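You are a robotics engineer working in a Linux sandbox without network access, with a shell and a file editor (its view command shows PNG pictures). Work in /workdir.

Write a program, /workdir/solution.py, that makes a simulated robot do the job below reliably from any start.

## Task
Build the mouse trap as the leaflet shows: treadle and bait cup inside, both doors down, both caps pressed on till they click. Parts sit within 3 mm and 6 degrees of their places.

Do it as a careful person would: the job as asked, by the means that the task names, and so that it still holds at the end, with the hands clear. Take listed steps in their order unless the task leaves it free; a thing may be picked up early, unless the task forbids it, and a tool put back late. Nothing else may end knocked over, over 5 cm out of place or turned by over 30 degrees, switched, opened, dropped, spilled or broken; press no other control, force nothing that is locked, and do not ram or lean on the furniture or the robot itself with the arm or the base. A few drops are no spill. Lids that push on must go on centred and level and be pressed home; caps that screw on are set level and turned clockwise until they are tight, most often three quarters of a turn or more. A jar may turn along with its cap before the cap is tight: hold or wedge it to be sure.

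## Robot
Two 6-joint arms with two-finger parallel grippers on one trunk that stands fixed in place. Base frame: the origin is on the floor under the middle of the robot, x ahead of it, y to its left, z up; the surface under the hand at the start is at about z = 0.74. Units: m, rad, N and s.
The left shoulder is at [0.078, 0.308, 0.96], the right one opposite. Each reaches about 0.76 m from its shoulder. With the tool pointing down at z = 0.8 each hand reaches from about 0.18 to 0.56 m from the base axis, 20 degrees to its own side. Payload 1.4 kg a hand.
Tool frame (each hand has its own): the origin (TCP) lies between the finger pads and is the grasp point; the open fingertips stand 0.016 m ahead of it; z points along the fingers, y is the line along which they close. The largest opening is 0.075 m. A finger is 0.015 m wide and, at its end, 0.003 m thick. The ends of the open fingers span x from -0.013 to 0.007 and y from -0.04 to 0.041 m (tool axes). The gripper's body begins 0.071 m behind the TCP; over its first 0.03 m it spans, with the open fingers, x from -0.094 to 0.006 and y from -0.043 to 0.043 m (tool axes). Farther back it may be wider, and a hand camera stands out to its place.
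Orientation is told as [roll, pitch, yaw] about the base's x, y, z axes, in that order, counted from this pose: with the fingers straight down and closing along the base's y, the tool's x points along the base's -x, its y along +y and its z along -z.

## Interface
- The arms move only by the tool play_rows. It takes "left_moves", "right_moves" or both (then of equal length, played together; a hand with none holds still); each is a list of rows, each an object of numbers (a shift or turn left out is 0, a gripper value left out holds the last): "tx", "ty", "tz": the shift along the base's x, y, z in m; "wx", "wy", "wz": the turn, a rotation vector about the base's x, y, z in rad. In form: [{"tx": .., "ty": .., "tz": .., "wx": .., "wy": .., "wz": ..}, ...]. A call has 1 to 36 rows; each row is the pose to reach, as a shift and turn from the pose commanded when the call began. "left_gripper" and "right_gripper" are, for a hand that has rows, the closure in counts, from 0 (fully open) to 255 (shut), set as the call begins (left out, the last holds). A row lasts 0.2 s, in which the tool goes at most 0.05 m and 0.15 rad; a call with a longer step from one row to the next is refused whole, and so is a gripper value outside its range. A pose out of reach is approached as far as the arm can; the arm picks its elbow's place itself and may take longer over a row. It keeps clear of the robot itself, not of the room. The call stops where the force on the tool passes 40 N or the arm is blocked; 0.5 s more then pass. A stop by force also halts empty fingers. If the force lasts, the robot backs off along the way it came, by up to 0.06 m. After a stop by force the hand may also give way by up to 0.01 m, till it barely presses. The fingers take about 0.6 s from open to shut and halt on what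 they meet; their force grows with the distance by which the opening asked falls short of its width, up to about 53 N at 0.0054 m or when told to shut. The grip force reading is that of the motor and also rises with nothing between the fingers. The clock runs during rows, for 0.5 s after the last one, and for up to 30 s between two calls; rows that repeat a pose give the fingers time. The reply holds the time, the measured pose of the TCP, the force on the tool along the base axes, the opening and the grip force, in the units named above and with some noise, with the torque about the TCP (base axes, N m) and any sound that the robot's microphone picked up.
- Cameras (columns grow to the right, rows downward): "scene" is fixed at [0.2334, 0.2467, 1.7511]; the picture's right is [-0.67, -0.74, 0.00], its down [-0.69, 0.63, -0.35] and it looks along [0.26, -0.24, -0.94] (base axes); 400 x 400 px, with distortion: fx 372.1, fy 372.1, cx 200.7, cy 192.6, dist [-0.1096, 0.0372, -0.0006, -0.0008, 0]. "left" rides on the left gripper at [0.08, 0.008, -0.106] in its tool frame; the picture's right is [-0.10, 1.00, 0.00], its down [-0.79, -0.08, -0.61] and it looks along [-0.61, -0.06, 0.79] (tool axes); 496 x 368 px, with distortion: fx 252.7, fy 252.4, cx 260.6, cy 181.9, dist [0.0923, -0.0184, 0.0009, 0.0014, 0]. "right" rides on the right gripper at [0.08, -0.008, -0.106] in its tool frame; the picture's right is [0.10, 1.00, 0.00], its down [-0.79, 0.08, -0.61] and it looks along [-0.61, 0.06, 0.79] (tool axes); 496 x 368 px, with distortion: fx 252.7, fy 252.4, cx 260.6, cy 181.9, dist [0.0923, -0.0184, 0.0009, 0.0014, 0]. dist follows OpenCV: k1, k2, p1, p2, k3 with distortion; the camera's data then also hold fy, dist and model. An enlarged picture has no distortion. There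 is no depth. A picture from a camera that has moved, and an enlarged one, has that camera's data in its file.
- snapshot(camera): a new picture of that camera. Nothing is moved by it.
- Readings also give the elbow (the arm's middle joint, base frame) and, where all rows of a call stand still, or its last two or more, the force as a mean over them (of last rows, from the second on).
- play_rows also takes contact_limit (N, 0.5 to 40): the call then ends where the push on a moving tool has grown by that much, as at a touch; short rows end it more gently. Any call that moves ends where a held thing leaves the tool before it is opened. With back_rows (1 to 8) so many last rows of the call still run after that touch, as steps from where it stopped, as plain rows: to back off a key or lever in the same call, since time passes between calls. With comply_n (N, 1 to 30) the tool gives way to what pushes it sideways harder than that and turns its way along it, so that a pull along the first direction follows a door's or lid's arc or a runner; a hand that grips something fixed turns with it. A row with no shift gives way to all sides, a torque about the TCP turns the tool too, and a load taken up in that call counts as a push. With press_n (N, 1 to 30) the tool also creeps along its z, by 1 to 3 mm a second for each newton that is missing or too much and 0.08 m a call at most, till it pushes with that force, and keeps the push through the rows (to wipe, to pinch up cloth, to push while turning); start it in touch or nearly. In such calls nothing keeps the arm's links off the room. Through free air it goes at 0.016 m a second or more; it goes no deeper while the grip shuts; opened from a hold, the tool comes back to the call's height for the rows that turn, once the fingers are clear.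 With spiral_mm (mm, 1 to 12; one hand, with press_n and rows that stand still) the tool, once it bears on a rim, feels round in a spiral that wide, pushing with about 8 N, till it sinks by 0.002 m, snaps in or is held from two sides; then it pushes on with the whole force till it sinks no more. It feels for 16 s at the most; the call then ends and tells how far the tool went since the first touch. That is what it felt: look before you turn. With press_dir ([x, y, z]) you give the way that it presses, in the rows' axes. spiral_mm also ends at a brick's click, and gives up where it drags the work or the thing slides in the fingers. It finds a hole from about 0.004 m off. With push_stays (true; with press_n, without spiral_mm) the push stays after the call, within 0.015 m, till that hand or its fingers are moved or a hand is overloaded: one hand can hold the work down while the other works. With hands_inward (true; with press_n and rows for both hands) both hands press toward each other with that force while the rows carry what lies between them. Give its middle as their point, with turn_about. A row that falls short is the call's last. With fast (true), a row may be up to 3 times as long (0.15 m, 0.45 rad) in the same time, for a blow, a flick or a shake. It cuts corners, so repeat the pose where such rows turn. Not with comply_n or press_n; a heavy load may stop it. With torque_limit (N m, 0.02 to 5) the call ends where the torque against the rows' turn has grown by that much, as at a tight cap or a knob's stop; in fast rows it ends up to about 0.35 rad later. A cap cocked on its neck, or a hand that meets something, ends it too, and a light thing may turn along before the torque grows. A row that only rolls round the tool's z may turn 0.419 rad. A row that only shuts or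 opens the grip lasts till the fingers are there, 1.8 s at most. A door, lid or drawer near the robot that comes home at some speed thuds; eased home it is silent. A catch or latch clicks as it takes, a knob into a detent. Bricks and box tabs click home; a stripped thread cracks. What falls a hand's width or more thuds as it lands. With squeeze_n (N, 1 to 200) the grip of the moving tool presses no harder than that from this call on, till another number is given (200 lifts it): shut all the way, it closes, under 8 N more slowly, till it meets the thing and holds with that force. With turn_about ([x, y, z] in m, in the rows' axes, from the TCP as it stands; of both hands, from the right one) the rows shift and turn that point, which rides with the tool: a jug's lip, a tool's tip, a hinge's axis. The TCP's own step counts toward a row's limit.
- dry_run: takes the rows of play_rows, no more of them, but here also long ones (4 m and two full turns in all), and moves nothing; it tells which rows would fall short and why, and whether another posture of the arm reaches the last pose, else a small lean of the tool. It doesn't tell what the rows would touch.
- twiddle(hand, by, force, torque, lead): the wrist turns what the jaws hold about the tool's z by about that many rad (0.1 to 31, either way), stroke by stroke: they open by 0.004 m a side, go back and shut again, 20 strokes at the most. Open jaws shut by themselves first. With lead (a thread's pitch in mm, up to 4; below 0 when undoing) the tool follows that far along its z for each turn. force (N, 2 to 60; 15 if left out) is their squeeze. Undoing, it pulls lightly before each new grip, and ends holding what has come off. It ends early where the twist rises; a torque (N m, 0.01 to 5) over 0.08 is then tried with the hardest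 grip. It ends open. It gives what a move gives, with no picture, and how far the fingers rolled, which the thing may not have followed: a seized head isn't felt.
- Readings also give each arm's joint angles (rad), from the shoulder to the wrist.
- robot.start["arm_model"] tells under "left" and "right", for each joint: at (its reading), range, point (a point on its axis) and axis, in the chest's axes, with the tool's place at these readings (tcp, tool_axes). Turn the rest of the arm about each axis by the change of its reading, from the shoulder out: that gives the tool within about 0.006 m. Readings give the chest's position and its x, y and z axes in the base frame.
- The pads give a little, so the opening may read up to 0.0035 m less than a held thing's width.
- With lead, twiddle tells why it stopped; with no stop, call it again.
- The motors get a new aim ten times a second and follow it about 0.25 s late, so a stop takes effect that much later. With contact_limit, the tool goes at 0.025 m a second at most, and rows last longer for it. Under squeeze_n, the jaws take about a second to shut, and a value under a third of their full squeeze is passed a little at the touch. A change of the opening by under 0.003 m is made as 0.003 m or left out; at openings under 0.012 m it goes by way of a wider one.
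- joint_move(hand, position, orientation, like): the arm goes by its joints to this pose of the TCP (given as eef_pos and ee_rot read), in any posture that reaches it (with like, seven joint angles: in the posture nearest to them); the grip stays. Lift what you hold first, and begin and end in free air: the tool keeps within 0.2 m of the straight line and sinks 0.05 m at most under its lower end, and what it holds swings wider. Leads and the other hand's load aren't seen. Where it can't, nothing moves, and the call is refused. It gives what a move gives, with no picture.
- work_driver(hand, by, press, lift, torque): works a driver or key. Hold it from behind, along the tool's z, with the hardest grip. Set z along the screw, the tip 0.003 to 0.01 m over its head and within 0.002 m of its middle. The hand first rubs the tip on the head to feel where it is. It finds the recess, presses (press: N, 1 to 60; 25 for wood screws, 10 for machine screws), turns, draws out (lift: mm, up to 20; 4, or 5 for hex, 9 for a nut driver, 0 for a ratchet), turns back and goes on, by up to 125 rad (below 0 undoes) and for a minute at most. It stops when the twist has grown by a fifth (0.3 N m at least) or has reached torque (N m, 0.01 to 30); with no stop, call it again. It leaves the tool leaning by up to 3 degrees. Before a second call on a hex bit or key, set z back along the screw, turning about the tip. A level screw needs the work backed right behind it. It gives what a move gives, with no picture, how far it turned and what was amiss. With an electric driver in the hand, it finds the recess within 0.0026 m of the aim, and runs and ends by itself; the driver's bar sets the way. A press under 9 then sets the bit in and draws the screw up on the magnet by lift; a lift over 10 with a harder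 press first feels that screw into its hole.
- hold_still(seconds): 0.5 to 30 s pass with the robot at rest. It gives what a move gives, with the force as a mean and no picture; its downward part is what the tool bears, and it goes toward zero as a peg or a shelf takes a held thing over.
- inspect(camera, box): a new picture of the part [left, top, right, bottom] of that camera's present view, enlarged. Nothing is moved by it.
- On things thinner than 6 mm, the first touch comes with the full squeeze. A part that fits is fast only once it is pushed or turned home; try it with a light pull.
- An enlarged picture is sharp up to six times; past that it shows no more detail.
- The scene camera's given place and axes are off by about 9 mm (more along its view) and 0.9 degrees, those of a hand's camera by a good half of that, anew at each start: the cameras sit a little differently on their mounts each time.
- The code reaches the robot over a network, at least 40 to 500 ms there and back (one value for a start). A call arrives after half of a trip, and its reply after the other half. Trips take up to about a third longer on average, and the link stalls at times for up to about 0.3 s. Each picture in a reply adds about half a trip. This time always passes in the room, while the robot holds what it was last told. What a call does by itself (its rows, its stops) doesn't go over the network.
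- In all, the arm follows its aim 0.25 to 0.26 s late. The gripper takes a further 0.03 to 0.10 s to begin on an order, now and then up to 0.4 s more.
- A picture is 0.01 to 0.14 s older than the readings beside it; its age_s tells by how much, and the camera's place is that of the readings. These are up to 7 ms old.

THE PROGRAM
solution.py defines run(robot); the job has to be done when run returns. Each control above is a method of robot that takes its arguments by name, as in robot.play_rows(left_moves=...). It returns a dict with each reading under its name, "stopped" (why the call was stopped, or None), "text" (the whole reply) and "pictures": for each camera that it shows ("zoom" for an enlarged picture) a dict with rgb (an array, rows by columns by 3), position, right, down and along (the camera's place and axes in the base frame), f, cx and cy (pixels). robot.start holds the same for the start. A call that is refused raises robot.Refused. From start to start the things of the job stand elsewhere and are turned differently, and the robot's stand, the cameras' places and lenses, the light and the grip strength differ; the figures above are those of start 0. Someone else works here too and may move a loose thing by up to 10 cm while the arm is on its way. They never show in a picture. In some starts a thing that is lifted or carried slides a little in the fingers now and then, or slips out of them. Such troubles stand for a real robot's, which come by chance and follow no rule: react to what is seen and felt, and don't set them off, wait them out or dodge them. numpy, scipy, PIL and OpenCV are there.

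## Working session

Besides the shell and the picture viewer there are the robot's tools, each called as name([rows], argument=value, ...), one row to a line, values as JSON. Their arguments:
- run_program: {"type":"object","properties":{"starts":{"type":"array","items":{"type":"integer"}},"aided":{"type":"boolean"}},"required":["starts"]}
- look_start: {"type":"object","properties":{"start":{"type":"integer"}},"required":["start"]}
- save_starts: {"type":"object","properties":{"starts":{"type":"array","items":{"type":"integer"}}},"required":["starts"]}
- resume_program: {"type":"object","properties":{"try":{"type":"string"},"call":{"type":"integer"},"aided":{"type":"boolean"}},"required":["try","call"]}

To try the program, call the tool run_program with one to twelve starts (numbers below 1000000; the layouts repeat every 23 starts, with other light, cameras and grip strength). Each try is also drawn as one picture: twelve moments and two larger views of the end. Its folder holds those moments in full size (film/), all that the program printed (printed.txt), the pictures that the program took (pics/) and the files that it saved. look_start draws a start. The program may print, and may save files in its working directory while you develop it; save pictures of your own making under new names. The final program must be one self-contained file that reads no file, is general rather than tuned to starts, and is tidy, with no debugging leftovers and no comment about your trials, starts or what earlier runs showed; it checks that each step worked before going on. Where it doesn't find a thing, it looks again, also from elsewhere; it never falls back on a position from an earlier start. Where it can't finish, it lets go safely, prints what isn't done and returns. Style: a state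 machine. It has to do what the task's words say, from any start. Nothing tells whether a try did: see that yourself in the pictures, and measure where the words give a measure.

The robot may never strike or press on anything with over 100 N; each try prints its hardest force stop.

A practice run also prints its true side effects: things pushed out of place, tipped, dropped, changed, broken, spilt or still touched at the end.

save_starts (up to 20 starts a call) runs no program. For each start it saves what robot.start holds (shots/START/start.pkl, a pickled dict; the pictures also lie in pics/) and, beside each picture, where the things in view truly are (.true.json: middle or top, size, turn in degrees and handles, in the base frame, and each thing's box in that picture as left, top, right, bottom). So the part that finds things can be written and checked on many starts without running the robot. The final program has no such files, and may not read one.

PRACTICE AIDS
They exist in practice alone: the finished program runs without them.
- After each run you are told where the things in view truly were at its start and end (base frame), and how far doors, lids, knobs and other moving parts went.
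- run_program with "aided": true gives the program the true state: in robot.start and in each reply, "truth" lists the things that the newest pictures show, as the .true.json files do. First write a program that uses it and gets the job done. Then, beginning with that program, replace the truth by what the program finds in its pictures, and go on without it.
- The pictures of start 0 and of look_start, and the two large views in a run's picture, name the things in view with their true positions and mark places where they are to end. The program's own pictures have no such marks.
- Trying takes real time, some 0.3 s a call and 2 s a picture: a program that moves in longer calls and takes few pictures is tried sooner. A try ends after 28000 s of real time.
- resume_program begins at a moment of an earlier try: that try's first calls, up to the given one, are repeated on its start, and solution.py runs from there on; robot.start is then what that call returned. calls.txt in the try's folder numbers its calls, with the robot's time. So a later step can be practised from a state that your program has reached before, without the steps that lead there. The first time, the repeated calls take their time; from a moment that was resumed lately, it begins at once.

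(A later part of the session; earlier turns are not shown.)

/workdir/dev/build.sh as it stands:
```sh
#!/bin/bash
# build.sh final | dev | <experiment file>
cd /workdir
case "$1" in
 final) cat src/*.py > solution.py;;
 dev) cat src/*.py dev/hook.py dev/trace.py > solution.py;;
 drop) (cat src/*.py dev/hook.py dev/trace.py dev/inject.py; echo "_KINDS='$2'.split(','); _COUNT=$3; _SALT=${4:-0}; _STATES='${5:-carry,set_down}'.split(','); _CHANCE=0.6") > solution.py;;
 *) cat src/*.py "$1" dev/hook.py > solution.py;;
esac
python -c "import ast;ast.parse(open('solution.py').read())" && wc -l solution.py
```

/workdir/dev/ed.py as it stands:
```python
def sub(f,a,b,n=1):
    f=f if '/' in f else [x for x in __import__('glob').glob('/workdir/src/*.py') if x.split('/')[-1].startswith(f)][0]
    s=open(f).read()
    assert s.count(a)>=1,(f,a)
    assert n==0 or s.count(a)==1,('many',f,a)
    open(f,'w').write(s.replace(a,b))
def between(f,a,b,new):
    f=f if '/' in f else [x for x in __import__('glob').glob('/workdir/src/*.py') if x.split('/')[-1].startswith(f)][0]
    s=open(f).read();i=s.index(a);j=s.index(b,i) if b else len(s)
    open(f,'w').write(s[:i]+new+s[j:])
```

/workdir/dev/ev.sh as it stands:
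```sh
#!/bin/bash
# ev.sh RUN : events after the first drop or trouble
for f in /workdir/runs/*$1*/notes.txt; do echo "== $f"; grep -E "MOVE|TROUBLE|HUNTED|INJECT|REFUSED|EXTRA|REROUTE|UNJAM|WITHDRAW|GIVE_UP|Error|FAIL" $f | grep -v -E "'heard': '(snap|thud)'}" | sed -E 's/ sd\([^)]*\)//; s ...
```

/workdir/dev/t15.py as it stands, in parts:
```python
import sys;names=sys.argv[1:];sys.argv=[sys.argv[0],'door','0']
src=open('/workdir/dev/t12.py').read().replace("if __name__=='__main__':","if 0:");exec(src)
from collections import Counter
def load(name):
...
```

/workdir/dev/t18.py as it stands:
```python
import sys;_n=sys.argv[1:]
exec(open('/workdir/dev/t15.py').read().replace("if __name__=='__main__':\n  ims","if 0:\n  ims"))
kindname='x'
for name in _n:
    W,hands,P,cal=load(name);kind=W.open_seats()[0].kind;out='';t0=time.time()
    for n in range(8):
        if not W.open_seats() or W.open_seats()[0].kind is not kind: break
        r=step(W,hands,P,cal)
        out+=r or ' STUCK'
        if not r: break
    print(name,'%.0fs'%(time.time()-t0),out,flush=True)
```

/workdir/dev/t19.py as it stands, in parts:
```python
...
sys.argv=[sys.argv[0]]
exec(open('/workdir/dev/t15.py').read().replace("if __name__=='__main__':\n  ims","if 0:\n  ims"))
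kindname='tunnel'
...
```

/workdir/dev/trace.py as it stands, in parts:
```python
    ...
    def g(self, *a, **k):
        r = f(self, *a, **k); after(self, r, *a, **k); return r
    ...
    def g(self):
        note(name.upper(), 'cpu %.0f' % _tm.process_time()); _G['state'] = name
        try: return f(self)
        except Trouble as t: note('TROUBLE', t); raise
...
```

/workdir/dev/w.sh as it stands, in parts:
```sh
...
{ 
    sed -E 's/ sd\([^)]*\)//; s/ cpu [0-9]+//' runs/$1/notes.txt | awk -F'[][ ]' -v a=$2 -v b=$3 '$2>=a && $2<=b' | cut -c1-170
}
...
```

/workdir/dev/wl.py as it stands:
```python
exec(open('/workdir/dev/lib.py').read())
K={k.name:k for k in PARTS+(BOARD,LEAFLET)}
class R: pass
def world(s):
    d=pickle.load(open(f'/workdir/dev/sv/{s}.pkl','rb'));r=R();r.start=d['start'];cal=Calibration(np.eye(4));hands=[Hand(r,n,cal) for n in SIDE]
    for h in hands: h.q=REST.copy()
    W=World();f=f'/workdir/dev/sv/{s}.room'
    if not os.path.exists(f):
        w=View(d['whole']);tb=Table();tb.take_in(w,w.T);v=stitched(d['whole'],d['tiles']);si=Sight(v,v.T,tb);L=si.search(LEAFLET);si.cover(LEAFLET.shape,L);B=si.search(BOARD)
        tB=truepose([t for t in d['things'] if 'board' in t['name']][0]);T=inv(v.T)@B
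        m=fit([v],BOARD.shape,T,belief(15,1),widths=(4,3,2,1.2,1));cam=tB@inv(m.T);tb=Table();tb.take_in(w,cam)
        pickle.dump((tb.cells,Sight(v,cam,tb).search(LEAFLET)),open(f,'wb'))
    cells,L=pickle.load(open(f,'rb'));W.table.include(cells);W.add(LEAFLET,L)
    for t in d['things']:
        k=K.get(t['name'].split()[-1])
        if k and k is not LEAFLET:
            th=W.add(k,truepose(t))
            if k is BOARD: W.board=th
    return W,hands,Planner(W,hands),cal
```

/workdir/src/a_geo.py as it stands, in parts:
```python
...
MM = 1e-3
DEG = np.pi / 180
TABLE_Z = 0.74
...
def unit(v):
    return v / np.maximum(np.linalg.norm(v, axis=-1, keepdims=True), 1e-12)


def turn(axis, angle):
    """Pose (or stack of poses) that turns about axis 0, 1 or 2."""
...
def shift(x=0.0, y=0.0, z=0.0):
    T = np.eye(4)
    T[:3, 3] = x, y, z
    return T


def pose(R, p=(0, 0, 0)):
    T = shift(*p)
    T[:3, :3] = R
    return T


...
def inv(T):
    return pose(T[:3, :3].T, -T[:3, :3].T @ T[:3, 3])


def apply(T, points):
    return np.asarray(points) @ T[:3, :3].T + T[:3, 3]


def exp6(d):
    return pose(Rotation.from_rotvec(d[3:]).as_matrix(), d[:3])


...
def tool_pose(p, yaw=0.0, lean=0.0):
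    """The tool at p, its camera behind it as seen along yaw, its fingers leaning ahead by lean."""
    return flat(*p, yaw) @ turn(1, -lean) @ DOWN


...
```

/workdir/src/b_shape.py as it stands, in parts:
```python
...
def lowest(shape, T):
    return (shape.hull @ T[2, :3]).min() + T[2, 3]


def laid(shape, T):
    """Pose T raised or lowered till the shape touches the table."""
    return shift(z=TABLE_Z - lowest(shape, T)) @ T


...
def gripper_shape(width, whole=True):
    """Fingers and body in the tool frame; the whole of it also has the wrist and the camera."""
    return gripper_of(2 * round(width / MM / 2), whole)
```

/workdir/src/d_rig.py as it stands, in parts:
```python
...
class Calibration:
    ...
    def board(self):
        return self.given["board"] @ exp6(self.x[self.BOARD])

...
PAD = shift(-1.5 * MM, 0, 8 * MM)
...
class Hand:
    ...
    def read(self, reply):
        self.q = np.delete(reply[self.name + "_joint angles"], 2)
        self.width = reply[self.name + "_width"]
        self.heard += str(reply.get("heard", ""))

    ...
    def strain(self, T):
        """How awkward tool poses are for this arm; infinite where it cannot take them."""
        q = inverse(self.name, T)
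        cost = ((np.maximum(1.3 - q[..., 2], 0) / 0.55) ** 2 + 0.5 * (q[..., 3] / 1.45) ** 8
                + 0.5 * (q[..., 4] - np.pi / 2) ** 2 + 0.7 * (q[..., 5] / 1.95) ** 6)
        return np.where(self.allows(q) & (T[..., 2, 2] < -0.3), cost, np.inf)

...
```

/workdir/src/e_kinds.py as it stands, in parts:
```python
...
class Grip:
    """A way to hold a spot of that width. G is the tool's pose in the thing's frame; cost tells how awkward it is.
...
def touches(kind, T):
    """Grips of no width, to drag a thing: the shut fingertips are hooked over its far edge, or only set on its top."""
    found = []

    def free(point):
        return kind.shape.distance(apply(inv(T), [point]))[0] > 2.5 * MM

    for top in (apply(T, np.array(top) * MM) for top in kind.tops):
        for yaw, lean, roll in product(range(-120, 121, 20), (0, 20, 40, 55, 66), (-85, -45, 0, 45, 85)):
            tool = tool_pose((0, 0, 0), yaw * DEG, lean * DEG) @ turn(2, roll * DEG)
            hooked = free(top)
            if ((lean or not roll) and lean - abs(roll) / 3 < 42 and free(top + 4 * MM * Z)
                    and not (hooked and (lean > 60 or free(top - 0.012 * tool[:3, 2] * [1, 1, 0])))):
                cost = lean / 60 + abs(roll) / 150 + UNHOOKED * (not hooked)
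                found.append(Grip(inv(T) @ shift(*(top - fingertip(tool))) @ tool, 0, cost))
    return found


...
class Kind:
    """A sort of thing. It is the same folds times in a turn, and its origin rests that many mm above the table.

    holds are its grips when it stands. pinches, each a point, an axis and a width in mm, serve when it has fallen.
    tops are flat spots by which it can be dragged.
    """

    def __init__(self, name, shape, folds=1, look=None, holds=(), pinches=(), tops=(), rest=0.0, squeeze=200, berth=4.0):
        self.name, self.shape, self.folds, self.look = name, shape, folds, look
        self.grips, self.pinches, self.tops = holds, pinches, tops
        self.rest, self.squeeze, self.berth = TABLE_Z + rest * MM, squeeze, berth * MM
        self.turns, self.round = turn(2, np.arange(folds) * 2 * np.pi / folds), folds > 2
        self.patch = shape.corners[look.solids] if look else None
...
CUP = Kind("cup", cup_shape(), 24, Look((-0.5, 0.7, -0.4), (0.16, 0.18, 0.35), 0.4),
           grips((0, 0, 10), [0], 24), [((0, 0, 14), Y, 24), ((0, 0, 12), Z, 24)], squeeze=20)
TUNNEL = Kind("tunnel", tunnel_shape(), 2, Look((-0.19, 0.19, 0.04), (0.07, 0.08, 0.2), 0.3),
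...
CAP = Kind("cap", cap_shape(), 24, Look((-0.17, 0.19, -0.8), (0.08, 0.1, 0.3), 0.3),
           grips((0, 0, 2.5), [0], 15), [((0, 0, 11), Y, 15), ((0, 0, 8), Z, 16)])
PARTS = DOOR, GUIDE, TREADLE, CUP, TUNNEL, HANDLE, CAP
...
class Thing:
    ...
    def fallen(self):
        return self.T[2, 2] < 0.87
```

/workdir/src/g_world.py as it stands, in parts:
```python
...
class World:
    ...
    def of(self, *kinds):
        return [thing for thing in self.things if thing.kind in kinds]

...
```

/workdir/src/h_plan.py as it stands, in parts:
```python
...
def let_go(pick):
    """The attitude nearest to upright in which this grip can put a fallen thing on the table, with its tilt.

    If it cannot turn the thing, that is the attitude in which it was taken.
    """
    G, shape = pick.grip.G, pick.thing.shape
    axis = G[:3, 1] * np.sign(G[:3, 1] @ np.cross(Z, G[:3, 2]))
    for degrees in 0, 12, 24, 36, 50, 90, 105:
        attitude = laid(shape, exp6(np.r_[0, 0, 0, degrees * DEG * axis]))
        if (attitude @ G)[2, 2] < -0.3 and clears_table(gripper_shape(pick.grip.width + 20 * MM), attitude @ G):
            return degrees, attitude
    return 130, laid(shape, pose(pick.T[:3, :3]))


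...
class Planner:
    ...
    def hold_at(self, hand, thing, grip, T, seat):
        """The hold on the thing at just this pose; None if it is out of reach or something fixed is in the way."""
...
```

```bash
cd /workdir/dev; sed -n '/^def door_shape/,/^def rack_shape/p;/^def guide_shape/,/^def t/p;/^def cap_shape/,/^def /p;/^def cup_shape/,/^def /p;/^def handle_shape/,/^def /p;/^def treadle_shape/,/^def /p' ../src/b_shape.py | grep -v '^$' | awk '!s[$0]++' | cut -c1-140; sed -n '/^BOARD_TOP/,/^$/p' ../src/b_shape.py
```

```text
def treadle_shape():
    s = Shape(2.0, YELLOW)
    s.box((-26, 26), (-19, 19), (4, 5.5))
    s.box((-10, 12), (-2, 2), (5.5, 28), 0.6)
    s.box((20, 25), (-10, 10), (0, 4), weight=0)
    s.cue = GREY
    s.lathe((AXLE_X, -22, 2), Y, [(2, 0), (2, 44)])
    return s.done()
def cup_shape():
    s = Shape(2.0, GREY)
    s.lathe((0, 0, 0), Z, [(11, 0), (12, 1.2), (12, 23.8)])
    s.circle((0, 0, 23.8), Z, 9.9)
def guide_shape():
    s = Shape(3.0, GREEN)
    for b in (-1, 1):
        s.box((-8, 8), (b * 32.2, b * 36.4), (0, GUIDE_TOP))
        s.box((-8, 8), (b * 36.4, b * 52), (0, 9.6))
        s.circle((0, b * 44, 9.6), Z, 3.4)
        s.box((b * 4.2, b * 8), (-26.2, 26.2), (57.8, GUIDE_TOP))
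        for a in (-1, 1):
            s.box((a * 4.2, a * 8), (b * 26.2, b * 32.2), (0, GUIDE_TOP))
def tunnel_shape():
def door_shape():
    s = Shape(3.0, GREY)
    s.box((-1.05, 1.05), (-31, 31), (0, 88), weight=0.6)
    s.cue, s.step = RED, 2.0
    s.box((-5.95, 5.95), (-19.7, 19.7), (86.6, 102), 1.3)
def handle_shape():
    s = Shape(2.5, GREY)
    s.box((-9, 9), (-53, 53), (0, PLATE_TOP))
        s.circle((0, b * POST_Y, PLATE_TOP), Z, 3.76)
        s.rod((0, b * 22, 5), (0, b * 22, 26.5), 1.9)
        s.lathe((0, b * 22, PLATE_TOP), Z, [(1.9, 0), (1.9, 28)], seen=False)
    s.cue = PLAIN
    s.lathe((0, -17, 31.9), Y, [(6.45, 0), (6.45, 34)])
def cap_shape():
    s = Shape(1.5, BLACK)
    s.lathe((0, 0, 0), Z, [(7.5, 0), (7.5, 13), (4, 16)])
def rack_shape():
BOARD_TOP = 14.0
POST_Y, POST_TOP, GUIDE_X, FORK_X, RING_X = 43.0, 73.8, 78.8, -45.0, 38.0
AXLE_X, GUIDE_TOP, TUNNEL_TOP, MESH, PLATE_TOP = -22.0, 78.0, 60.0, 6.35, 3.4
```

```bash
cd /workdir/dev; cat > t20.py <<'E'
import sys
sys.argv=[sys.argv[0]]
exec(open('/workdir/dev/t15.py').read().replace("if __name__=='__main__':\n  ims","if 0:\n  ims"))
for name in 'cap_0_0','cap_4_0','cap_5_1':
    W,hands,P,cal=load(name);th=[t for t in W.of(CAP) if t.fallen()][0];up=th.T[2,:3];ok=Counter();t0=time.time()
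    L=inv(W.board.T)@th.T;print(name,apply(L,[0,0,0.008]).round(3),L[:3,2].round(1))
    for (point,axis,width),nm in zip(CAP.pinches,'YZ'):
        axis=unit(np.cross(Z,up)) if axis is Y else axis
        for y,twist,off,lean,high,h in product((axis,-axis),(-30,0,30),(-4,0,4),(-36,-24,-12,5,24,36),(0,4),hands):
            x=unit(np.cross(y,up))
            G=pose(np.c_[x,y,np.cross(x,y)],np.array([0,0,8])*MM)@turn(2,twist*DEG)@shift(off*MM,0,high*MM)@tool_pose((0,0,0),0,lean*DEG)@inv(PAD)
            sunk=max(TABLE_Z+1.5*MM-lowest(gripper_shape((width+20)*MM,False),th.T@G),0);g=Grip(shift(*sunk*up)@G,width*MM)
            if np.isfinite(h.strain(th.T@g.G)) and P.hold_at(h,th,g,th.T,None): ok[nm,abs(twist),abs(off),high]+=1
    print(dict(ok),time.time()-t0)
E
python t20.py
```

```text
cap_0_0 [ 0.027  0.07  -0.007] [ 0. -1.  0.]
{('Y', 0, 4, 0): 1, ('Y', 0, 4, 4): 1} 11.586925268173218
cap_4_0 [-0.061  0.07  -0.007] [0.9 0.4 0. ]
{('Z', 30, 4, 0): 2, ('Z', 30, 4, 4): 2, ('Z', 30, 0, 0): 2, ('Z', 30, 0, 4): 2} 16.67876887321472
cap_5_1 [-0.015 -0.068 -0.007] [1.  0.3 0. ]
{} 19.579221963882446
```

```bash
cd /workdir/dev; python - <<'E'
from ed import *
sub('e_','''    for top in (apply(T, np.array(top) * MM) for top in kind.tops):
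        for yaw, lean, roll in product(range(-120, 121, 20), (0, 20, 40, 55, 66), (-85, -45, 0, 45, 85)):
            tool = tool_pose((0, 0, 0), yaw * DEG, lean * DEG) @ turn(2, roll * DEG)
            hooked = free(top)
''','''    for top in apply(T, np.array(kind.tops) * MM) + kind.round * kind.shape.high[0] * Z:
        hooked = free(top)
        for yaw, lean, roll in product(range(-160, 161, 20), (0, 20, 40, 55, 66), (-85, -45, 0, 45, 85)):
            tool = tool_pose((0, 0, 0), yaw * DEG, lean * DEG) @ turn(2, roll * DEG)
''')
sub('e_','''[((0, 0, 14), Y, 24), ((0, 0, 12), Z, 24)], squeeze=20)''','''[((0, 0, 14), Y, 24), ((0, 0, 12), Z, 24)], [(0, 0, 12)], squeeze=20)''')
sub('e_','''[((0, 0, 11), Y, 15), ((0, 0, 8), Z, 16)])''','''[((0, 0, 11), Y, 15), ((0, 0, 5), Y, 15), ((0, 0, 8), Z, 16)], [(0, 0, 8)])''')
sub('e_','''    tops are flat spots by which it can be dragged.''','''    tops are spots by which it can be dragged; a round thing has its middle there.''')
sub('h_','''    for degrees in 0, 12, 24, 36, 50, 90, 105:
        attitude = laid(shape, exp6(np.r_[0, 0, 0, degrees * DEG * axis]))
''','''    for degrees, above in product((0, 12, 24, 33, 50, 90, 105), (0, 3 * MM)):
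        attitude = shift(z=above) @ laid(shape, exp6(np.r_[0, 0, 0, degrees * DEG * axis]))
''')
E
(python t18.py cap_0_0 cap_4_0 &  python t18.py cap_0_1 cap_5_1; wait) 2>&1 | cut -c1-250
```

```text
cap_0_1 30s  cap:R144> cap:R95> cap:R78> cap:R12
cap_0_0 59s  cap:R85(3.5,0.4)> cap:R95> cap:R78> cap:R12
cap_5_1 66s  DRAG:l20/6[0.   0.12]r14 cap:R85> cap:R95> cap:R66> cap:R12
cap_4_0 50s  DRAG:r20/2[-0.02  0.04]r-14 cap:R54> cap:R12
```

```bash
cd /workdir; for f in runs/019*/notes.txt runs/026*/notes.txt; do grep -E "^\[[0-9]+ [0-9]+s\] ([A-Z_]{4,} cpu|TROUBLE.*slipped|HUNTED| HUNTED)" $f | grep -B1 -A0 "slipped" | grep -v "^--" | sed -E 's/ cpu [0-9]+//; s/TROUBLE the //; s/has slipped.*//' | paste - - ; done; sed -n 1,60p src/f_find.py | head -5; grep -n "class Hunt" -A95 src/f_find.py
```

```text
[276 422s] CARRY	[277 426s] guide 
[390 588s] CARRY	[394 596s] guide 
[147 215s] CARRY	[148 218s] treadle 
[444 537s] CARRY	[445 539s] door 
[518 641s] SET_DOWN	[519 642s] door 
[910 1138s] CARRY	[911 1141s] door 
[1028 1270s] CARRY	[1029 1277s] door 
[528 1350s] CARRY	[533 1365s] guide 
[605 1468s] LIFT	[606 1470s] guide 
[739 1679s] CARRY	[740 1686s] tunnel 
[1545 2887s] CARRY	[1546 2900s] cap 
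[1726 3173s] SET_DOWN	[1730 3178s] cap 


# ---------------------------------------------------------------- finding things

GOOD_FIT = 0.45
200:class Hunt:
201-    """Searches several close sights at once for a part that may lie in any way, on the table or on the board."""
202-
203-    def __init__(self, kind, sights, things):
204-        self.kind, self.sights, self.middle = kind, sights, np.vstack(kind.patch).mean(0)
205-        self.evidence = [(sight.evidence(kind, 0) + sight.evidence(kind, kind.look.gloss)) / 2 for sight in sights]
206-        self.views = [sight.view.placed(sight.camera) for sight in sights]
207-        self.screens = [(thing.shape, thing.T, 0.5 * MM) for thing in things]
208-        self.scale = np.mean([sight.scale for sight in sights])
209-
210-    def spots(self, near):
211-        """Points round near at which the kind's colour shows in all sights."""
212-        grid = np.mgrid[-0.16:0.16:0.004, -0.16:0.16:0.004, 0.004:0.11:0.004].T.reshape(-1, 80, 3) + [*near[:2], TABLE_Z]
213-        size, votes = np.linalg.norm(np.ptp(np.vstack(self.kind.patch), axis=0)), 0
214-        for sight, evidence in zip(self.sights, self.evidence):
215-            uv = sight.view.pixels(apply(sight.back, grid))
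216-            colour = cv2.GaussianBlur(np.maximum(evidence, 0), (0, 0), 0.2 * size * self.scale)
217-            votes = votes + np.sqrt(sample(colour, uv)) * sight.view.shows(uv)
218-        while votes.max() > 0.25 * len(self.sights):
219-            spot = grid.reshape(-1, 3)[np.argmax(votes)]
220-            votes[np.linalg.norm(grid - spot, axis=2) < 0.6 * size + 0.015] = 0
221-            yield spot
222-
223-    def shaded(self, T, reach):
224-        """How well the kind's patch can cover its colour within reach of pose T, and the pose at which it does."""
225-        spot, A, b, total = apply(T, self.middle), 0.02 * np.eye(3), np.zeros(3), 0
226-        for sight, evidence in zip(self.sights, self.evidence):
227-            score, moved = sight.shade(self.kind, T, evidence, reach * self.scale)
228-            point = apply(moved, self.middle)
229-            ray = unit(point - sight.camera[:3, 3])
230-            across = max(score, 0) * (np.eye(3) - np.outer(ray, ray))
231-            A, b, total = A + across, b + across @ (point - spot), total + score
232-        T = shift(*np.linalg.solve(A, b)) @ T
233-        return total / len(self.sights), max(T, laid(self.kind.shape, T), key=lambda T: T[2, 3])
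234-
235-    def promise(self, T):
236-        return np.mean([slide(view, self.kind.shape, T, 4 * MM * self.scale, self.screens, 3.0)[1] for view in self.views])
237-
238-    def judged(self, T):
239-        """The merit of the fit that begins at pose T, its quality and its pose."""
240-        kind, shape = self.kind, self.kind.shape
241-        prior = belief(8, (15, 15, 0.5 if kind.round else 15))
242-        for widths in (16, 11, 8), (6, 4, 3):
243-            T = fit(self.views, shape, T, prior, self.screens, widths).T
244-        matches = [fit([view], shape, T, belief(1.2, 1), self.screens, FINE[1:]) for view in self.views]
245-        count, agree = np.sum([(match.count, match.count * match.quality) for match in matches], axis=0)
246-        colour = self.shaded(T, 0)[0]
247-        likely = colour > 0.1 and count > 30 and lowest(shape, T) > TABLE_Z - 4 * MM
248-        return likely * (agree - 0.35 * count) * (0.5 + colour), agree / max(count, 1), T
249-
250-    def search(self, near, likely=()):
251-        """The pose of the part, or None. The likely poses are tried besides those that the colours suggest."""
252-        best = max([(0, 0, None)] + [self.judged(T) for T in likely], key=lambda one: one[0])
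253-        for _, spot in zip(range(3), self.spots(near)):
254-            tried = [self.shaded(shift(*spot) @ R @ shift(*-self.middle), 0.25 * self.kind.shape.size)
255-                     for R in attitudes(self.kind)]
256-            tried = sorted(tried, key=lambda one: -one[0])[:len(tried) if self.kind is DOOR else 300]
257-            tried = sorted(tried, key=lambda one: -one[0] - 2 * self.promise(one[1]))[:40]
258-            best = max([best] + [self.judged(T) for _, T in tried], key=lambda one: one[0])
259-            if best[0] > 40 and best[1] > GOOD_FIT + 0.15:
260-                break
261-        return best[2] if best[0] > 40 and best[1] > GOOD_FIT + 0.05 else None
262-
263-
264-def blind_arm(view, camera, name, q):
265-    """Marks where an arm stands in another camera's view."""
266-    gripper = silhouette(view, gripper_shape(OPEN).corners, inv(camera) @ forward(name, q))
267-    view.blind |= cv2.dilate(gripper, np.ones((15, 15)))
268-    for centre, radius in zip(apply(inv(camera), balls(name, q)), RADII[:ARM_BALLS]):
269-        if centre[2] > radius:
270-            size = radius * view.f * np.linalg.norm(centre) / centre[2] ** 2
271-            cv2.circle(view.blind, np.rint(view.pixels(centre)).astype(int).tolist(), int(size), 1, -1)
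```

```bash
cd /workdir; dev/build.sh drop cap,cap,door,door,guide,handle,cup,treadle,tunnel 3 1 carry; (nohup sh -c 'sleep 120; top -b -n 3 -d 20 | grep -E "^%Cpu|python" | cut -c1-90' > dev/b.txt 2>&1 &); (cd dev; nohup sh -c 'sleep 240; python t12.py guide 2 8 9 10 11; python t12.py handle 2 8 9 10 11; python t12.py treadle 2 8 9 10 11; python t12.py cup 2 8 9 10 11' > a.txt 2>&1 &)
```

```text
3071 solution.py
```

run_program(starts=[77,78,79,80], aided=true)

```text
start 77: the program ran to its end; ended at 1354 s after 823 calls; force stops 0; side effects: none; picture: runs/033_start77/film.png
truly, at the start (base frame, m): trap board middle [0.527, 0.133, 0.784], turned 61.0 degrees; trap treadle middle [0.724, 0.422, 0.754], turned 36.0 degrees; bait cup middle [0.456, -0.153, 0.752], turned -99.0 degrees; mesh tunnel middle [0.587, 0.348, 0.77], turned 20.0 degrees; carrying handle middle [0.376, -0.153, 0.759], turned 156.0 degrees; door guide middle [0.508, 0.499, 0.779], turned -89.0 degrees; drop door middle [0.56, -0.151, 0.797], turned -90.0 degrees; door guide middle [0.489, 0.435, 0.779], turned -99.0 degrees; drop door middle [0.56, -0.207, 0.797], turned -90.0 degrees; push cap middle [0.374, -0.042, 0.748], turned 64.0 degrees; push cap middle [0.35, 0.151, 0.748], turned -128.0 degrees
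truly, at the end (base frame, m): trap board middle [0.447, 0.003, 0.784], turned 122.0 degrees; trap treadle middle [0.46, -0.016, 0.768], turned 122.0 degrees; bait cup middle [0.427, 0.036, 0.766], turned -67.0 degrees; mesh tunnel middle [0.446, 0.004, 0.784], turned -58.0 degrees; carrying handle middle [0.344, -0.144, 0.748], turned -24.0 degrees; door guide middle [0.406, 0.07, 0.793], turned -58.0 degrees; drop door middle [0.406, 0.071, 0.805], turned -58.0 degrees; door guide middle [0.488, -0.064, 0.793], turned -58.0 degrees; drop door middle [0.488, -0.063, 0.805], turned -58.0 degrees; push cap middle [0.442, 0.252, 0.748], turned -142.0 degrees; push cap middle [0.35, 0.151, 0.748], turned -128.0 degrees; mouse trap leaflet middle [0.759, 0.067, 0.873], turned -90.0 degrees
carry: the treadle has slipped out of the fingers
carry: the tunnel has slipped out of the fingers
carry: the handle has slipped out of the fingers
There is no way to fetch the handle.
Not built in: handle, cap, cap
calls 823 cpu 414

start 78: the program ran to its end; ended at 1976 s after 1458 calls; force stops 0; side effects: none; picture: runs/033_start78/film.png
truly, at the start (base frame, m): trap board middle [0.548, 0.205, 0.784], turned 10.0 degrees; trap treadle middle [0.614, 0.398, 0.754], turned 153.0 degrees; bait cup middle [0.337, 0.112, 0.752], turned -25.0 degrees; mesh tunnel middle [0.601, 0.511, 0.77], turned 179.0 degrees; carrying handle middle [0.456, -0.014, 0.759], turned -151.0 degrees; door guide middle [0.459, 0.488, 0.779], turned -56.0 degrees; drop door middle [0.56, -0.151, 0.797], turned -90.0 degrees; door guide middle [0.437, 0.363, 0.779], turned -78.0 degrees; drop door middle [0.56, -0.207, 0.797], turned -90.0 degrees; push cap middle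 [0.403, 0.211, 0.748], turned -107.0 degrees; push cap middle [0.434, -0.225, 0.748], turned -37.0 degrees
truly, at the end (base frame, m): trap board middle [0.419, -0.051, 0.784], turned 85.0 degrees; trap treadle middle [0.417, -0.074, 0.768], turned 85.0 degrees; bait cup middle [0.423, -0.013, 0.766], turned -31.0 degrees; mesh tunnel middle [0.419, -0.051, 0.784], turned 85.0 degrees; carrying handle middle [0.419, -0.051, 0.833], turned 85.0 degrees; door guide middle [0.426, 0.027, 0.793], turned -95.0 degrees; drop door middle [0.427, 0.026, 0.805], turned -95.0 degrees; door guide middle [0.411, -0.13, 0.793], turned -95.0 degrees; drop door middle [0.411, -0.129, 0.805], turned -95.0 degrees; push cap middle [0.462, -0.055, 0.827], turned -113.0 degrees; push cap middle [0.376, -0.047, 0.827], turned 29.0 degrees
carry: the handle has slipped out of the fingers
carry: the cap has slipped out of the fingers
The trap is built.
calls 1458 cpu 628

start 79: the program ran to its end; ended at 1647 s after 1069 calls; force stops 0; side effects: none; picture: runs/033_start79/film.png
truly, at the start (base frame, m): trap board middle [0.422, -0.183, 0.784], turned 20.0 degrees; trap treadle middle [0.295, -0.087, 0.754], turned 25.0 degrees; bait cup middle [0.491, -0.011, 0.752], turned -111.0 degrees; mesh tunnel middle [0.603, -0.071, 0.77], turned -6.0 degrees; carrying handle middle [0.426, -0.362, 0.759], turned 139.0 degrees; door guide middle [0.653, 0.074, 0.779], turned -149.0 degrees; drop door middle [0.254, -0.397, 0.797], turned -135.0 degrees; door guide middle [0.536, 0.071, 0.779], turned -117.0 degrees; drop door middle [0.214, -0.436, 0.797], turned -135.0 degrees; push cap middle [0.175, -0.27, 0.748], turned -105.0 degrees; push cap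 middle [0.254, -0.14, 0.748], turned -11.0 degrees; mouse trap leaflet middle [0.631, -0.344, 0.873], turned -135.0 degrees
truly, at the end (base frame, m): trap board middle [0.422, -0.183, 0.784], turned 20.0 degrees; trap treadle middle [0.401, -0.192, 0.768], turned 20.0 degrees; bait cup middle [0.459, -0.17, 0.766], turned -121.0 degrees; mesh tunnel middle [0.423, -0.183, 0.784], turned 20.0 degrees; carrying handle middle [0.423, -0.184, 0.833], turned 20.0 degrees; door guide middle [0.496, -0.157, 0.793], turned -160.0 degrees; drop door middle [0.349, -0.211, 0.805], turned -160.0 degrees; door guide middle [0.348, -0.21, 0.793], turned -160.0 degrees; drop door middle [0.496, -0.157, 0.805], turned 20.0 degrees; push cap middle [0.175, -0.27, 0.748], turned -105.0 degrees; push cap middle [0.437, -0.224, 0.827], turned -125.0 degrees; mouse trap leaflet middle [0.631, -0.344, 0.873], turned -135.0 degrees
carry: the door has slipped out of the fingers
grasp: the fingers do not hold the door as they should
carry: the door has slipped out of the fingers
carry: the cap has slipped out of the fingers
There is no way to fetch the cap.
Not built in: cap
calls 1069 cpu 479

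start 80: the program ran to its end; ended at 1881 s after 1015 calls; force stops 0; side effects: none; picture: runs/033_start80/film.png
truly, at the start (base frame, m): trap board middle [0.52, 0.208, 0.784], turned 62.0 degrees; trap treadle middle [0.341, 0.2, 0.754], turned 102.0 degrees; bait cup middle [0.34, -0.031, 0.752], turned -172.0 degrees; mesh tunnel middle [0.651, 0.483, 0.77], turned -169.0 degrees; carrying handle middle [0.49, -0.016, 0.759], turned 146.0 degrees; door guide middle [0.428, 0.447, 0.779], turned -68.0 degrees; drop door middle [0.56, -0.151, 0.797], turned -90.0 degrees; door guide middle [0.427, 0.363, 0.779], turned -90.0 degrees; drop door middle [0.56, -0.207, 0.797], turned -90.0 degrees; push cap middle [0.465, -0.1, 0.748], turned 65.0 degrees; push cap middle [0.348, 0.102, 0.748], turned -53.0 degrees
truly, at the end (base frame, m): trap board middle [0.429, -0.057, 0.784], turned 87.0 degrees; trap treadle middle [0.428, -0.08, 0.768], turned 87.0 degrees; bait cup middle [0.431, -0.019, 0.766], turned 110.0 degrees; mesh tunnel middle [0.429, -0.056, 0.784], turned 87.0 degrees; carrying handle middle [0.429, -0.058, 0.833], turned 87.0 degrees; door guide middle [0.425, -0.136, 0.793], turned -93.0 degrees; drop door middle [0.426, -0.137, 0.805], turned -93.0 degrees; door guide middle [0.434, 0.022, 0.793], turned -93.0 degrees; drop door middle [0.434, 0.021, 0.805], turned 87.0 degrees; push cap middle [0.386, -0.055, 0.827], turned 20.0 degrees; push cap middle [0.472, -0.06, 0.827], turned -86.0 degrees
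carry: the handle has slipped out of the fingers
carry: the board has slipped out of the fingers
carry: the door has slipped out of the fingers
The trap is built.
calls 1015 cpu 353
```

```bash
cd /workdir; cat dev/b.txt | head -8; cut -c1-200 dev/a.txt
```

```text
%Cpu(s):100.0 us,  0.0 sy,  0.0 ni,  0.0 id,  0.0 wa,  0.0 hi,  0.0 si,  0.0 st 
 9991 agent     20   0  545864 171056  57648 R  94.7   4.2   0:06.20 python3.13
10000 agent     20   0  543312 168816  57936 R  90.0   4.1   0:05.64 python3.13
  442 root      20   0   45716  28176   5648 S   4.7   0.7   8:20.79 python3.13
 9979 agent     20   0   19288  15556   8736 S   0.0   0.4   0:00.31 python3.13
 9982 agent     20   0  539572 164888  57688 S   0.0   4.0   0:05.80 python3.13
 9988 agent     20   0   19448  15756   8780 S   0.0   0.4   0:00.38 python3.13
 9997 agent     20   0   19440  15784   8812 S   0.0   0.4   0:00.36 python3.13
8 0 89s  gui:L12 DROP[0.54 0.50 up[1 0 0]] gui:L47> gui:L12 gui:L12> gui:R46
8 1 166s  gui:L12 gui:L12 DROP[0.39 0.38 up[1 0 0]] tun:L12> gui:L95> gui:R95> gui:R95> gui:R95> gui:R95> gui:R95> STUCK
9 0 24s  gui:L12 DROP[0.52 0.26 up[1 0 0]] gui:L54> gui:L12 gui:L36
9 1 22s  gui:L12 gui:L36 DROP[0.52 0.11 up[1 0 0]] gui:R41> gui:R12
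10 0 47s  gui:L36 DROP[0.49 0.05 up[1 0 0]] gui:L54> gui:R12 gui:L46
10 1 44s  gui:L36 gui:L46 DROP[0.52 -0.04 up[1 0 0]] gui:R54> gui:R12
11 0 31s  gui:L12 DROP[0.44 0.32 up[1 0 0]] gui:L54> gui:L12 gui:L36
11 1 25s  gui:L12 gui:L36 DROP[0.44 0.43 up[1 0 0]] gui:L47> gui:L36
8 0 20s  han:R24 DROP[0.37 -0.15 up[ 0  1 -1]] cap:L0> STUCK
8 1 23s  han:R24 DROP[0.38 -0.14 up[1 0 0]] han:R59> han:R24
9 0 27s  han:R12 DROP[0.47 -0.19 up[1 0 0]] han:R90> han:R64> han:R12
9 1 11s  han:R12 DROP[0.45 -0.19 up[ 0 -1 -1]] STUCK
10 0 8s  han:R0 DROP[0.41 -0.36 up[ 0 -1 -1]] STUCK
10 1 13s  han:R0 DROP[0.42 -0.28 up[ 0 -1 -1]] STUCK
11 0 23s  han:R12 DROP[0.45 -0.26 up[1 0 0]] han:R83> han:R12
11 1 21s  han:R12 DROP[0.42 -0.33 up[-1  0  0]] han:R83> han:R12
8 0 176s  boa:L30> tun:L24> tre:L54 DROP[0.68 0.39 up[ 0  0 -1]] tre:L131> tun:L12> tre:L101> tre:L24
8 1 164s  boa:L30> tun:L24> tre:L54 DROP[0.58 0.05 up[ 1  0 -1]] tun:L12> tre:L161> tre:L149> tre:L149> tre:L149> tre:L149> STUCK
9 0 24s  han:R12> boa:L30> tre:L24 DROP[0.57 0.16 up[ 1  0 -1]] tre:L76> tre:L24
9 1 20s  han:R12> boa:L30> tre:L24 DROP[0.55 0.11 up[ 0 -1 -1]] tre:L85> tre:L24
10 0 154s  tre:R0 DROP[0.29 -0.08 up[ 0 -1 -1]] tre:R118> tre:R133> tre:R133> tre:R133> tre:R133> tre:R133> tre:R133> tre:R133> STUCK
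10 1 78s  tre:R0 DROP[0.37 -0.11 up[ 0  1 -1]] tre:R123> tre:R116> tre:R133> tre:R133> tre:R133> tre:R133> tre:R133> tre:R133> STUCK
11 0 30s  han:R24> cap:R12> boa:L30> tre:L24 DROP[0.37 0.18 up[ 0  1 -1]] tre:L118> tre:L104> tre:L24
11 1 24s  han:R24> cap:R12> boa:L30> tre:L24 DROP[0.33 0.21 up[-1  0 -1]] tre:L86!edge> tre:L24
8 0 68s  cup:R12 DROP[0.45 -0.15 up[ 0  0 -1]] cup:R131> cup:R95> cup:R12
8 1 45s  cup:R12 DROP[0.45 -0.14 up[ 0  0 -1]] cup:R131> cup:R95> cup:R12
9 0 46s  cup:L12 DROP[0.35 0.09 up[ 0  0 -1]] cup:R131!edge> cup:L41> cup:L12
9 1 29s  cup:L12 DROP[0.37 0.08 up[ 0  0 -1]] cup:L131> cup:L66> cup:L12
10 0 48s  cup:R24 DROP[0.48 -0.02 up[ 0  0 -1]] cup:R131> cup:R95> cup:R12
10 1 68s  cup:R24 DROP[0.43 -0.10 up[ 0  0 -1]] cup:L131> cup:L78> cup:R12
11 0 53s  cup:R12 DROP[0.33 -0.03 up[ 0  0 -1]] cup:R131> cup:L41!edge> cup:L12
11 1 38s  cup:R12 DROP[0.34 -0.03 up[ 0  0 -1]] cup:L131> cup:L59> cup:L12
```

```bash
cd /workdir; dev/ev.sh 033_start77 | cut -c1-135; dev/ev.sh 033_start79 1 | cut -c1-135
```

```text
== /workdir/runs/033_start77/notes.txt
[0] INJECT plan [('handle'), ('treadle'), ('tunnel')]
[59] MOVE board left 30 w6 0.3 0.5 [0.5327 0.1303] -> [0.45 0. ]
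[92] MOVE tunnel left 24 w56 0.3 0.3 [0.5944 0.3452] -> [0.5 0.25]
[187] INJECTED treadle carry [ 0.46 -0.015 0.81 ] w 0.0
[187] TROUBLE the treadle has slipped out of the fingers
[240] HUNTED 1 treadle [(359, 0.79), (359, 0.79)] at [ 0.462 -0.024 0.754] up [-0.08 0.16 0.98] low 10.0 truth[ 5.4 -3.9 -2.7] yaw-1
[240] MOVE treadle right 36 w22 0.8 0.9 [ 0.4617 -0.0238] -> [ 0.425 -0.3 ]
[276] MOVE treadle right 0 w4 0.1 0.7 [ 0.4293 -0.303 ] -> seat
[519] INJECTED tunnel carry [0.424 0.039 0.911] w 0.0
[519] TROUBLE the tunnel has slipped out of the fingers
[535] built treadle #135 q0.46 n214 FAIL
[537] built cup #137 q0.36 n107 FAIL
[544] built treadle #143 q0.41 n207 FAIL
[546] built cup #145 q0.39 n107 FAIL
[588] HUNTED 2 tunnel [(206, 0.71), (206, 0.71)] at [ 0.451 -0. 0.755] up [ 0.01 -0.03 1. ] low 13.7 truth[ 5.5 -3.6 1.1] yaw-2
[588] MOVE door right 24 w12 1.1 1.3 [ 0.5625 -0.2094] -> seat
[649] MOVE door right 36 w12 1.4 1.4 [ 0.5628 -0.1547] -> seat
[729] INJECTED handle carry [ 0.368 -0.169 0.795] w 0.0
[729] TROUBLE the handle has slipped out of the fingers
[782] HUNTED 3 handle [(67, 0.65), (56, 0.61)] at [ 0.452 -0.007 0.82 ] up [ 0.29 0. -0.96] low 43.4 truth[112.5 139.9 53.9] yaw54
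[782] MOVE cap left 0 w15 0.2 0.0 [ 0.3782 -0.0439] -> [0.45 0.25]
[817] GIVE_UP
== /workdir/runs/033_start79/notes.txt
[0] INJECT plan [('cap'), ('door'), ('door')]
[60] MOVE treadle right 0 w4 0.0 0.0 [ 0.2894 -0.084 ] -> seat
[107] MOVE cup right 24 w24 0.2 0.2 [ 0.485 -0.0075] -> seat
[147] MOVE guide left 36 w16 0.6 0.8 [0.5311 0.0753] -> seat
[184] UNJAM
[202] MOVE guide left 46 w16 1.9 1.5 [0.6471 0.0775] -> seat
[257] MOVE tunnel right 36 w56 0.7 0.6 [ 0.5982 -0.0676] -> seat
[312] MOVE tunnel right 36 w56 0.7 0.6 [ 0.5993 -0.0705] -> seat
[370] MOVE door right 0 w39 0.1 0.2 [ 0.2487 -0.3956] -> seat
[394] INJECTED door carry [ 0.298 -0.349 0.894] w 0.0
[394] TROUBLE the door has slipped out of the fingers
[445] HUNTED 1 door [(227, 0.75), (227, 0.75)] at [ 0.267 -0.38 0.742] up [-1. -0.04 0.01] low -3.8 truth[-4.3 0.9 -1.5] yaw-2
[445] MOVE door right 94 w62 0.5 0.6 [ 0.2672 -0.3796] -> [ 0.2068 -0.625 ]
[468] TROUBLE the fingers do not hold the door as they should
[485] MOVE door right 124 w39 1.1 1.2 [ 0.2675 -0.3805] -> [ 0.1501 -0.575 ]
[527] board #132 q0.00 n0 FAIL
[539] board #133 q0.00 n0 FAIL
[561] HUNTED 2 door [(294, 0.79), (294, 0.79)] at [ 0.157 -0.581 0.74 ] up [1. 0.05 0.05] low -2.8 truth[-5. -2.3 -1.5] yaw-3
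[561] MOVE door right 51 w39 0.9 0.4 [ 0.157 -0.5812] -> [ 0.375 -0.6 ]
[584] INJECTED door carry [ 0.268 -0.536 0.85 ] w 0.0
[584] TROUBLE the door has slipped out of the fingers
[603] board #140 q0.00 n0 FAIL
[615] board #141 q0.00 n0 FAIL
[627] board #142 q0.00 n0 FAIL
[637] HUNTED 3 door [(233, 0.79), (232, 0.79)] at [ 0.167 -0.518 0.741] up [-1. -0.04 0.06] low -1.2 truth[-6.9 -0.7 -0.2] yaw-2
[637] MOVE door right 56 w39 0.9 0.3 [ 0.1674 -0.5175] -> [ 0.4 -0.575]
[674] REROUTE
[694] REROUTE
[710] REROUTE
[733] board #174 q0.00 n0 FAIL
[757] board #176 q0.00 n0 FAIL
[767] HUNTED 4 door [(290, 0.79), (287, 0.79)] at [ 0.398 -0.574 0.743] up [ 1. -0.04 0.07] low 0.2 truth[-5.7 1. 2.1] yaw3
[767] MOVE door right 43 w39 0.5 0.4 [ 0.3975 -0.5737] -> [ 0.4 -0.475]
[850] MOVE door right 24 w39 0.7 0.2 [ 0.2113 -0.4345] -> seat
[912] MOVE handle right 0 w13 0.1 0.2 [ 0.4223 -0.3601] -> seat
[958] MOVE cap right 12 w15 0.0 0.0 [ 0.249 -0.1383] -> seat
[980] INJECTED cap carry [ 0.438 -0.22 0.876] w 0.0
[980] TROUBLE the cap has slipped out of the fingers
[1033] HUNTED 5 cap [(104, 0.95), (99, 0.94)] at [ 0.432 -0.221 0.819] up [0.04 0.01 1. ] low 79.0 truth[-6. 1.7 -0.7] yaw-5
[1033] MOVE cap right 12 w15 0.0 0.0 [ 0.4323 -0.2211] -> seat
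[1063] GIVE_UP
```

```bash
cd /workdir; dev/ev.sh 033_start78 1| cut -c1-135; dev/ev.sh 033_start80 | cut -c1-135
```

```text
== /workdir/runs/033_start78/notes.txt
[0] INJECT plan [('cap'), ('handle'), ('tunnel')]
[60] MOVE handle right 12 w13 0.5 0.0 [ 0.4639 -0.0165] -> [ 0.45 -0.325]
[82] INJECTED handle carry [ 0.435 -0.292 0.803] w 0.0
[82] TROUBLE the handle has slipped out of the fingers
[101] board #22 q0.00 n0 FAIL
[113] board #23 q0.00 n0 FAIL
[125] board #24 q0.00 n0 FAIL
[135] HUNTED 1 handle [(362, 0.83), (358, 0.81)] at [ 0.452 -0.27 0.739] up [-0.02 0. 1. ] low -1.5 truth[ 8.1 -2.5 -1.1] yaw0
[135] MOVE board left 30 w6 0.5 0.7 [0.5577 0.2011] -> [ 0.425 -0.05 ]
[170] MOVE treadle left 24 w4 2.7 0.4 [0.626 0.3941] -> seat
[214] MOVE cup left 12 w24 0.0 0.1 [0.3458 0.1119] -> seat
[260] MOVE guide left 12 w16 0.0 0.1 [0.4708 0.486 ] -> seat
[302] MOVE guide left 36 w16 0.6 1.1 [0.4479 0.361 ] -> seat
[356] MOVE tunnel left 36 w56 0.7 0.7 [0.6138 0.5083] -> seat
[424] MOVE door right 24 w12 1.1 1.1 [ 0.5661 -0.2106] -> seat
[486] MOVE door right 24 w12 1.3 2.2 [ 0.5663 -0.154 ] -> seat
[547] MOVE handle right 12 w13 0.0 0.1 [ 0.4522 -0.2699] -> seat
[591] MOVE cap right 12 w15 0.0 0.2 [ 0.4407 -0.2265] -> seat
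[615] INJECTED cap carry [ 0.461 -0.056 0.87 ] w 0.0
[615] TROUBLE the cap has slipped out of the fingers
[668] HUNTED 2 cap [(0, 0.27), (0, 0.26)] NONE
[705] HUNTED 3 cap [(10, 0.62), (10, 0.67)] NONE
[718] board #183 q0.00 n0 FAIL
[730] board #184 q0.00 n0 FAIL
[742] board #185 q0.00 n0 FAIL
[752] HUNTED 4 cap [(65, 0.62), (54, 0.58)] at [0.629 0.15 0.745] up [ 1. -0. 0.06] low -2.9 truth[10.2 -0.7 -1.9] yaw-2
[752] MOVE cap left 135 w15 1.3 0.4 [0.6292 0.1501] -> [0.575 0.175]
[755] loose #186 q0.00 n0 FAIL
[757] board #187 q0.00 n0 FAIL
[781] board #189 q0.00 n0 FAIL
[791] HUNTED 5 cap [(92, 0.73), (90, 0.73)] at [0.629 0.151 0.748] up [ 1. -0.03 -0.04] low -0.2 truth[10.2 0.4 0.5] yaw2
[791] MOVE cap left 141 w15 1.5 0.5 [0.6294 0.1509] -> [0.575 0.175]
[837] board #196 q0.00 n0 FAIL
[849] board #197 q0.92 n2 FAIL
[859] HUNTED 6 cap [(90, 0.68), (88, 0.68)] at [0.577 0.175 0.749] up [ 0.99 0.08 -0.09] low 0.7 truth[10. -2.8 1.6] yaw-4
[859] MOVE cap left 119 w15 0.4 0.3 [0.5772 0.1753] -> [0.575 0.175]
[906] board #204 q0.00 n0 FAIL
[918] board #205 q0.88 n5 FAIL
[928] HUNTED 7 cap [(106, 0.76), (104, 0.75)] at [0.578 0.164 0.749] up [ 1. -0.01 -0.08] low 0.8 truth[10.4 -0.3 1.6] yaw2
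[928] MOVE cap left 131 w15 0.4 0.4 [0.5784 0.1636] -> [0.575 0.175]
[974] board #212 q0.00 n0 FAIL
[986] board #213 q0.00 n0 FAIL
[996] HUNTED 8 cap [(89, 0.71), (34, 0.5)] at [0.579 0.178 0.747] up [ 1. 0.03 -0.07] low -1.6 truth[11.5 -1.8 -0.8] yaw-1
[996] MOVE cap left 118 w15 0.4 0.4 [0.5785 0.1781] -> [0.575 0.175]
[1042] board #220 q0.00 n0 FAIL
[1054] board #221 q0.87 n4 FAIL
[1064] HUNTED 9 cap [(35, 0.53), (35, 0.52)] NONE
[1101] HUNTED 10 cap [(46, 0.56), (45, 0.56)] at [0.594 0.177 0.752] up [-0.51 -0.15 -0.85] low -3.9 truth[10.2 -2. -2.1] yaw4
[1101] MOVE cap left 124 w15 0.1 0.4 [0.594 0.1768] -> [0.525 0.275]
[1105] loose #225 q0.38 n70 FAIL
[1119] board #227 q0.00 n0 FAIL
[1131] board #228 q0.87 n2 FAIL
[1141] HUNTED 11 cap [(73, 0.64), (53, 0.58)] at [0.585 0.181 0.75 ] up [ 0.99 0. -0.15] low 0.8 truth[ 9. -2.9 1.9] yaw-7
[1141] MOVE cap left 135 w15 0.5 0.3 [0.5853 0.1811] -> [0.575 0.175]
[1187] board #235 q0.00 n0 FAIL
[1199] board #236 q0.91 n3 FAIL
[1209] HUNTED 12 cap [(102, 0.75), (97, 0.73)] at [0.584 0.173 0.747] up [ 0.99 0.07 -0.09] low -1.2 truth[10.5 -2.8 -0.3] yaw7
[1209] MOVE cap left 131 w15 0.4 0.4 [0.5835 0.1731] -> [0.575 0.175]
[1255] board #243 q0.00 n0 FAIL
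[1267] board #244 q0.89 n10 FAIL
[1277] HUNTED 13 cap [(66, 0.64), (61, 0.6)] at [0.595 0.175 0.75 ] up [ 0.98 -0.05 -0.18] low -0.0 truth[ 9.4 -1.4 1.3] yaw1
[1277] MOVE cap left 51 w15 0.5 0.7 [0.5952 0.1752] -> [0.5 0.325]
[1312] board #250 q0.00 n0 FAIL
[1324] board #251 q0.00 n0 FAIL
[1336] board #252 q0.00 n0 FAIL
[1346] HUNTED 14 cap [(157, 0.9), (157, 0.9)] at [0.502 0.328 0.739] up [ 0.04 -0.02 1. ] low -1.7 truth[10.3 0.5 -1.3] yaw-4
[1346] MOVE cap left 12 w15 0.0 0.2 [0.5024 0.3279] -> seat
[1393] MOVE cap left 24 w15 0.2 1.0 [0.4136 0.2094] -> seat
== /workdir/runs/033_start80/notes.txt
[0] INJECT plan [('handle'), ('door'), ('treadle')]
[59] MOVE handle right 24 w13 0.2 0.2 [ 0.4864 -0.0074] -> [ 0.45 -0.325]
[79] INJECTED handle carry [ 0.475 -0.041 0.823] w 0.0
[79] TROUBLE the handle has slipped out of the fingers
[122] board #23 q0.00 n0 FAIL
[132] HUNTED 1 handle [(270, 0.87), (270, 0.87)] at [ 0.474 -0.022 0.74 ] up [0.02 0.02 1. ] low -1.4 truth[-5. 8.9 -0.2] yaw2
[132] MOVE cap right 12 w15 0.0 0.0 [ 0.4626 -0.0913] -> [ 0.425 -0.3 ]
[168] MOVE handle right 24 w13 0.2 0.2 [ 0.4745 -0.022 ] -> [ 0.575 -0.325]
[224] TROUBLE the board has slipped out of the fingers
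[239] MOVE board left 5 w6 0.0 0.4 [0.4724 0.1392] -> [ 0.425 -0.05 ]
[270] MOVE treadle left 24 w4 0.3 0.3 [0.3338 0.2065] -> seat
[549] INJECTED door carry [ 0.422 -0.133 0.963] w 0.0
[549] TROUBLE the door has slipped out of the fingers
[600] HUNTED 2 door [(139, 0.77), (12, 0.41)] at [0.624 0.062 0.739] up [-1. 0.03 0.05] low -3.8 truth[-4.2 15.6 -2.9] yaw4
[600] MOVE door left 107 w0 3.7 3.7 [0.624 0.0615] -> [0.564 0.0615]
[626] MOVE door left 136 w62 1.0 1.3 [0.5719 0.0599] -> [0.45 0.3001]
[680] board #155 q0.00 n0 FAIL
[692] board #156 q0.00 n0 FAIL
[702] HUNTED 3 door [(236, 0.82), (235, 0.81)] at [0.451 0.308 0.741] up [-1. -0.04 0.09] low -1.6 truth[-10.7 10.7 1.2] yaw-1
[702] MOVE door left 49 w39 0.8 0.0 [0.4505 0.3079] -> [0.5 0.3]
[783] MOVE door right 24 w12 1.3 1.1 [ 0.558 -0.1419] -> seat
```

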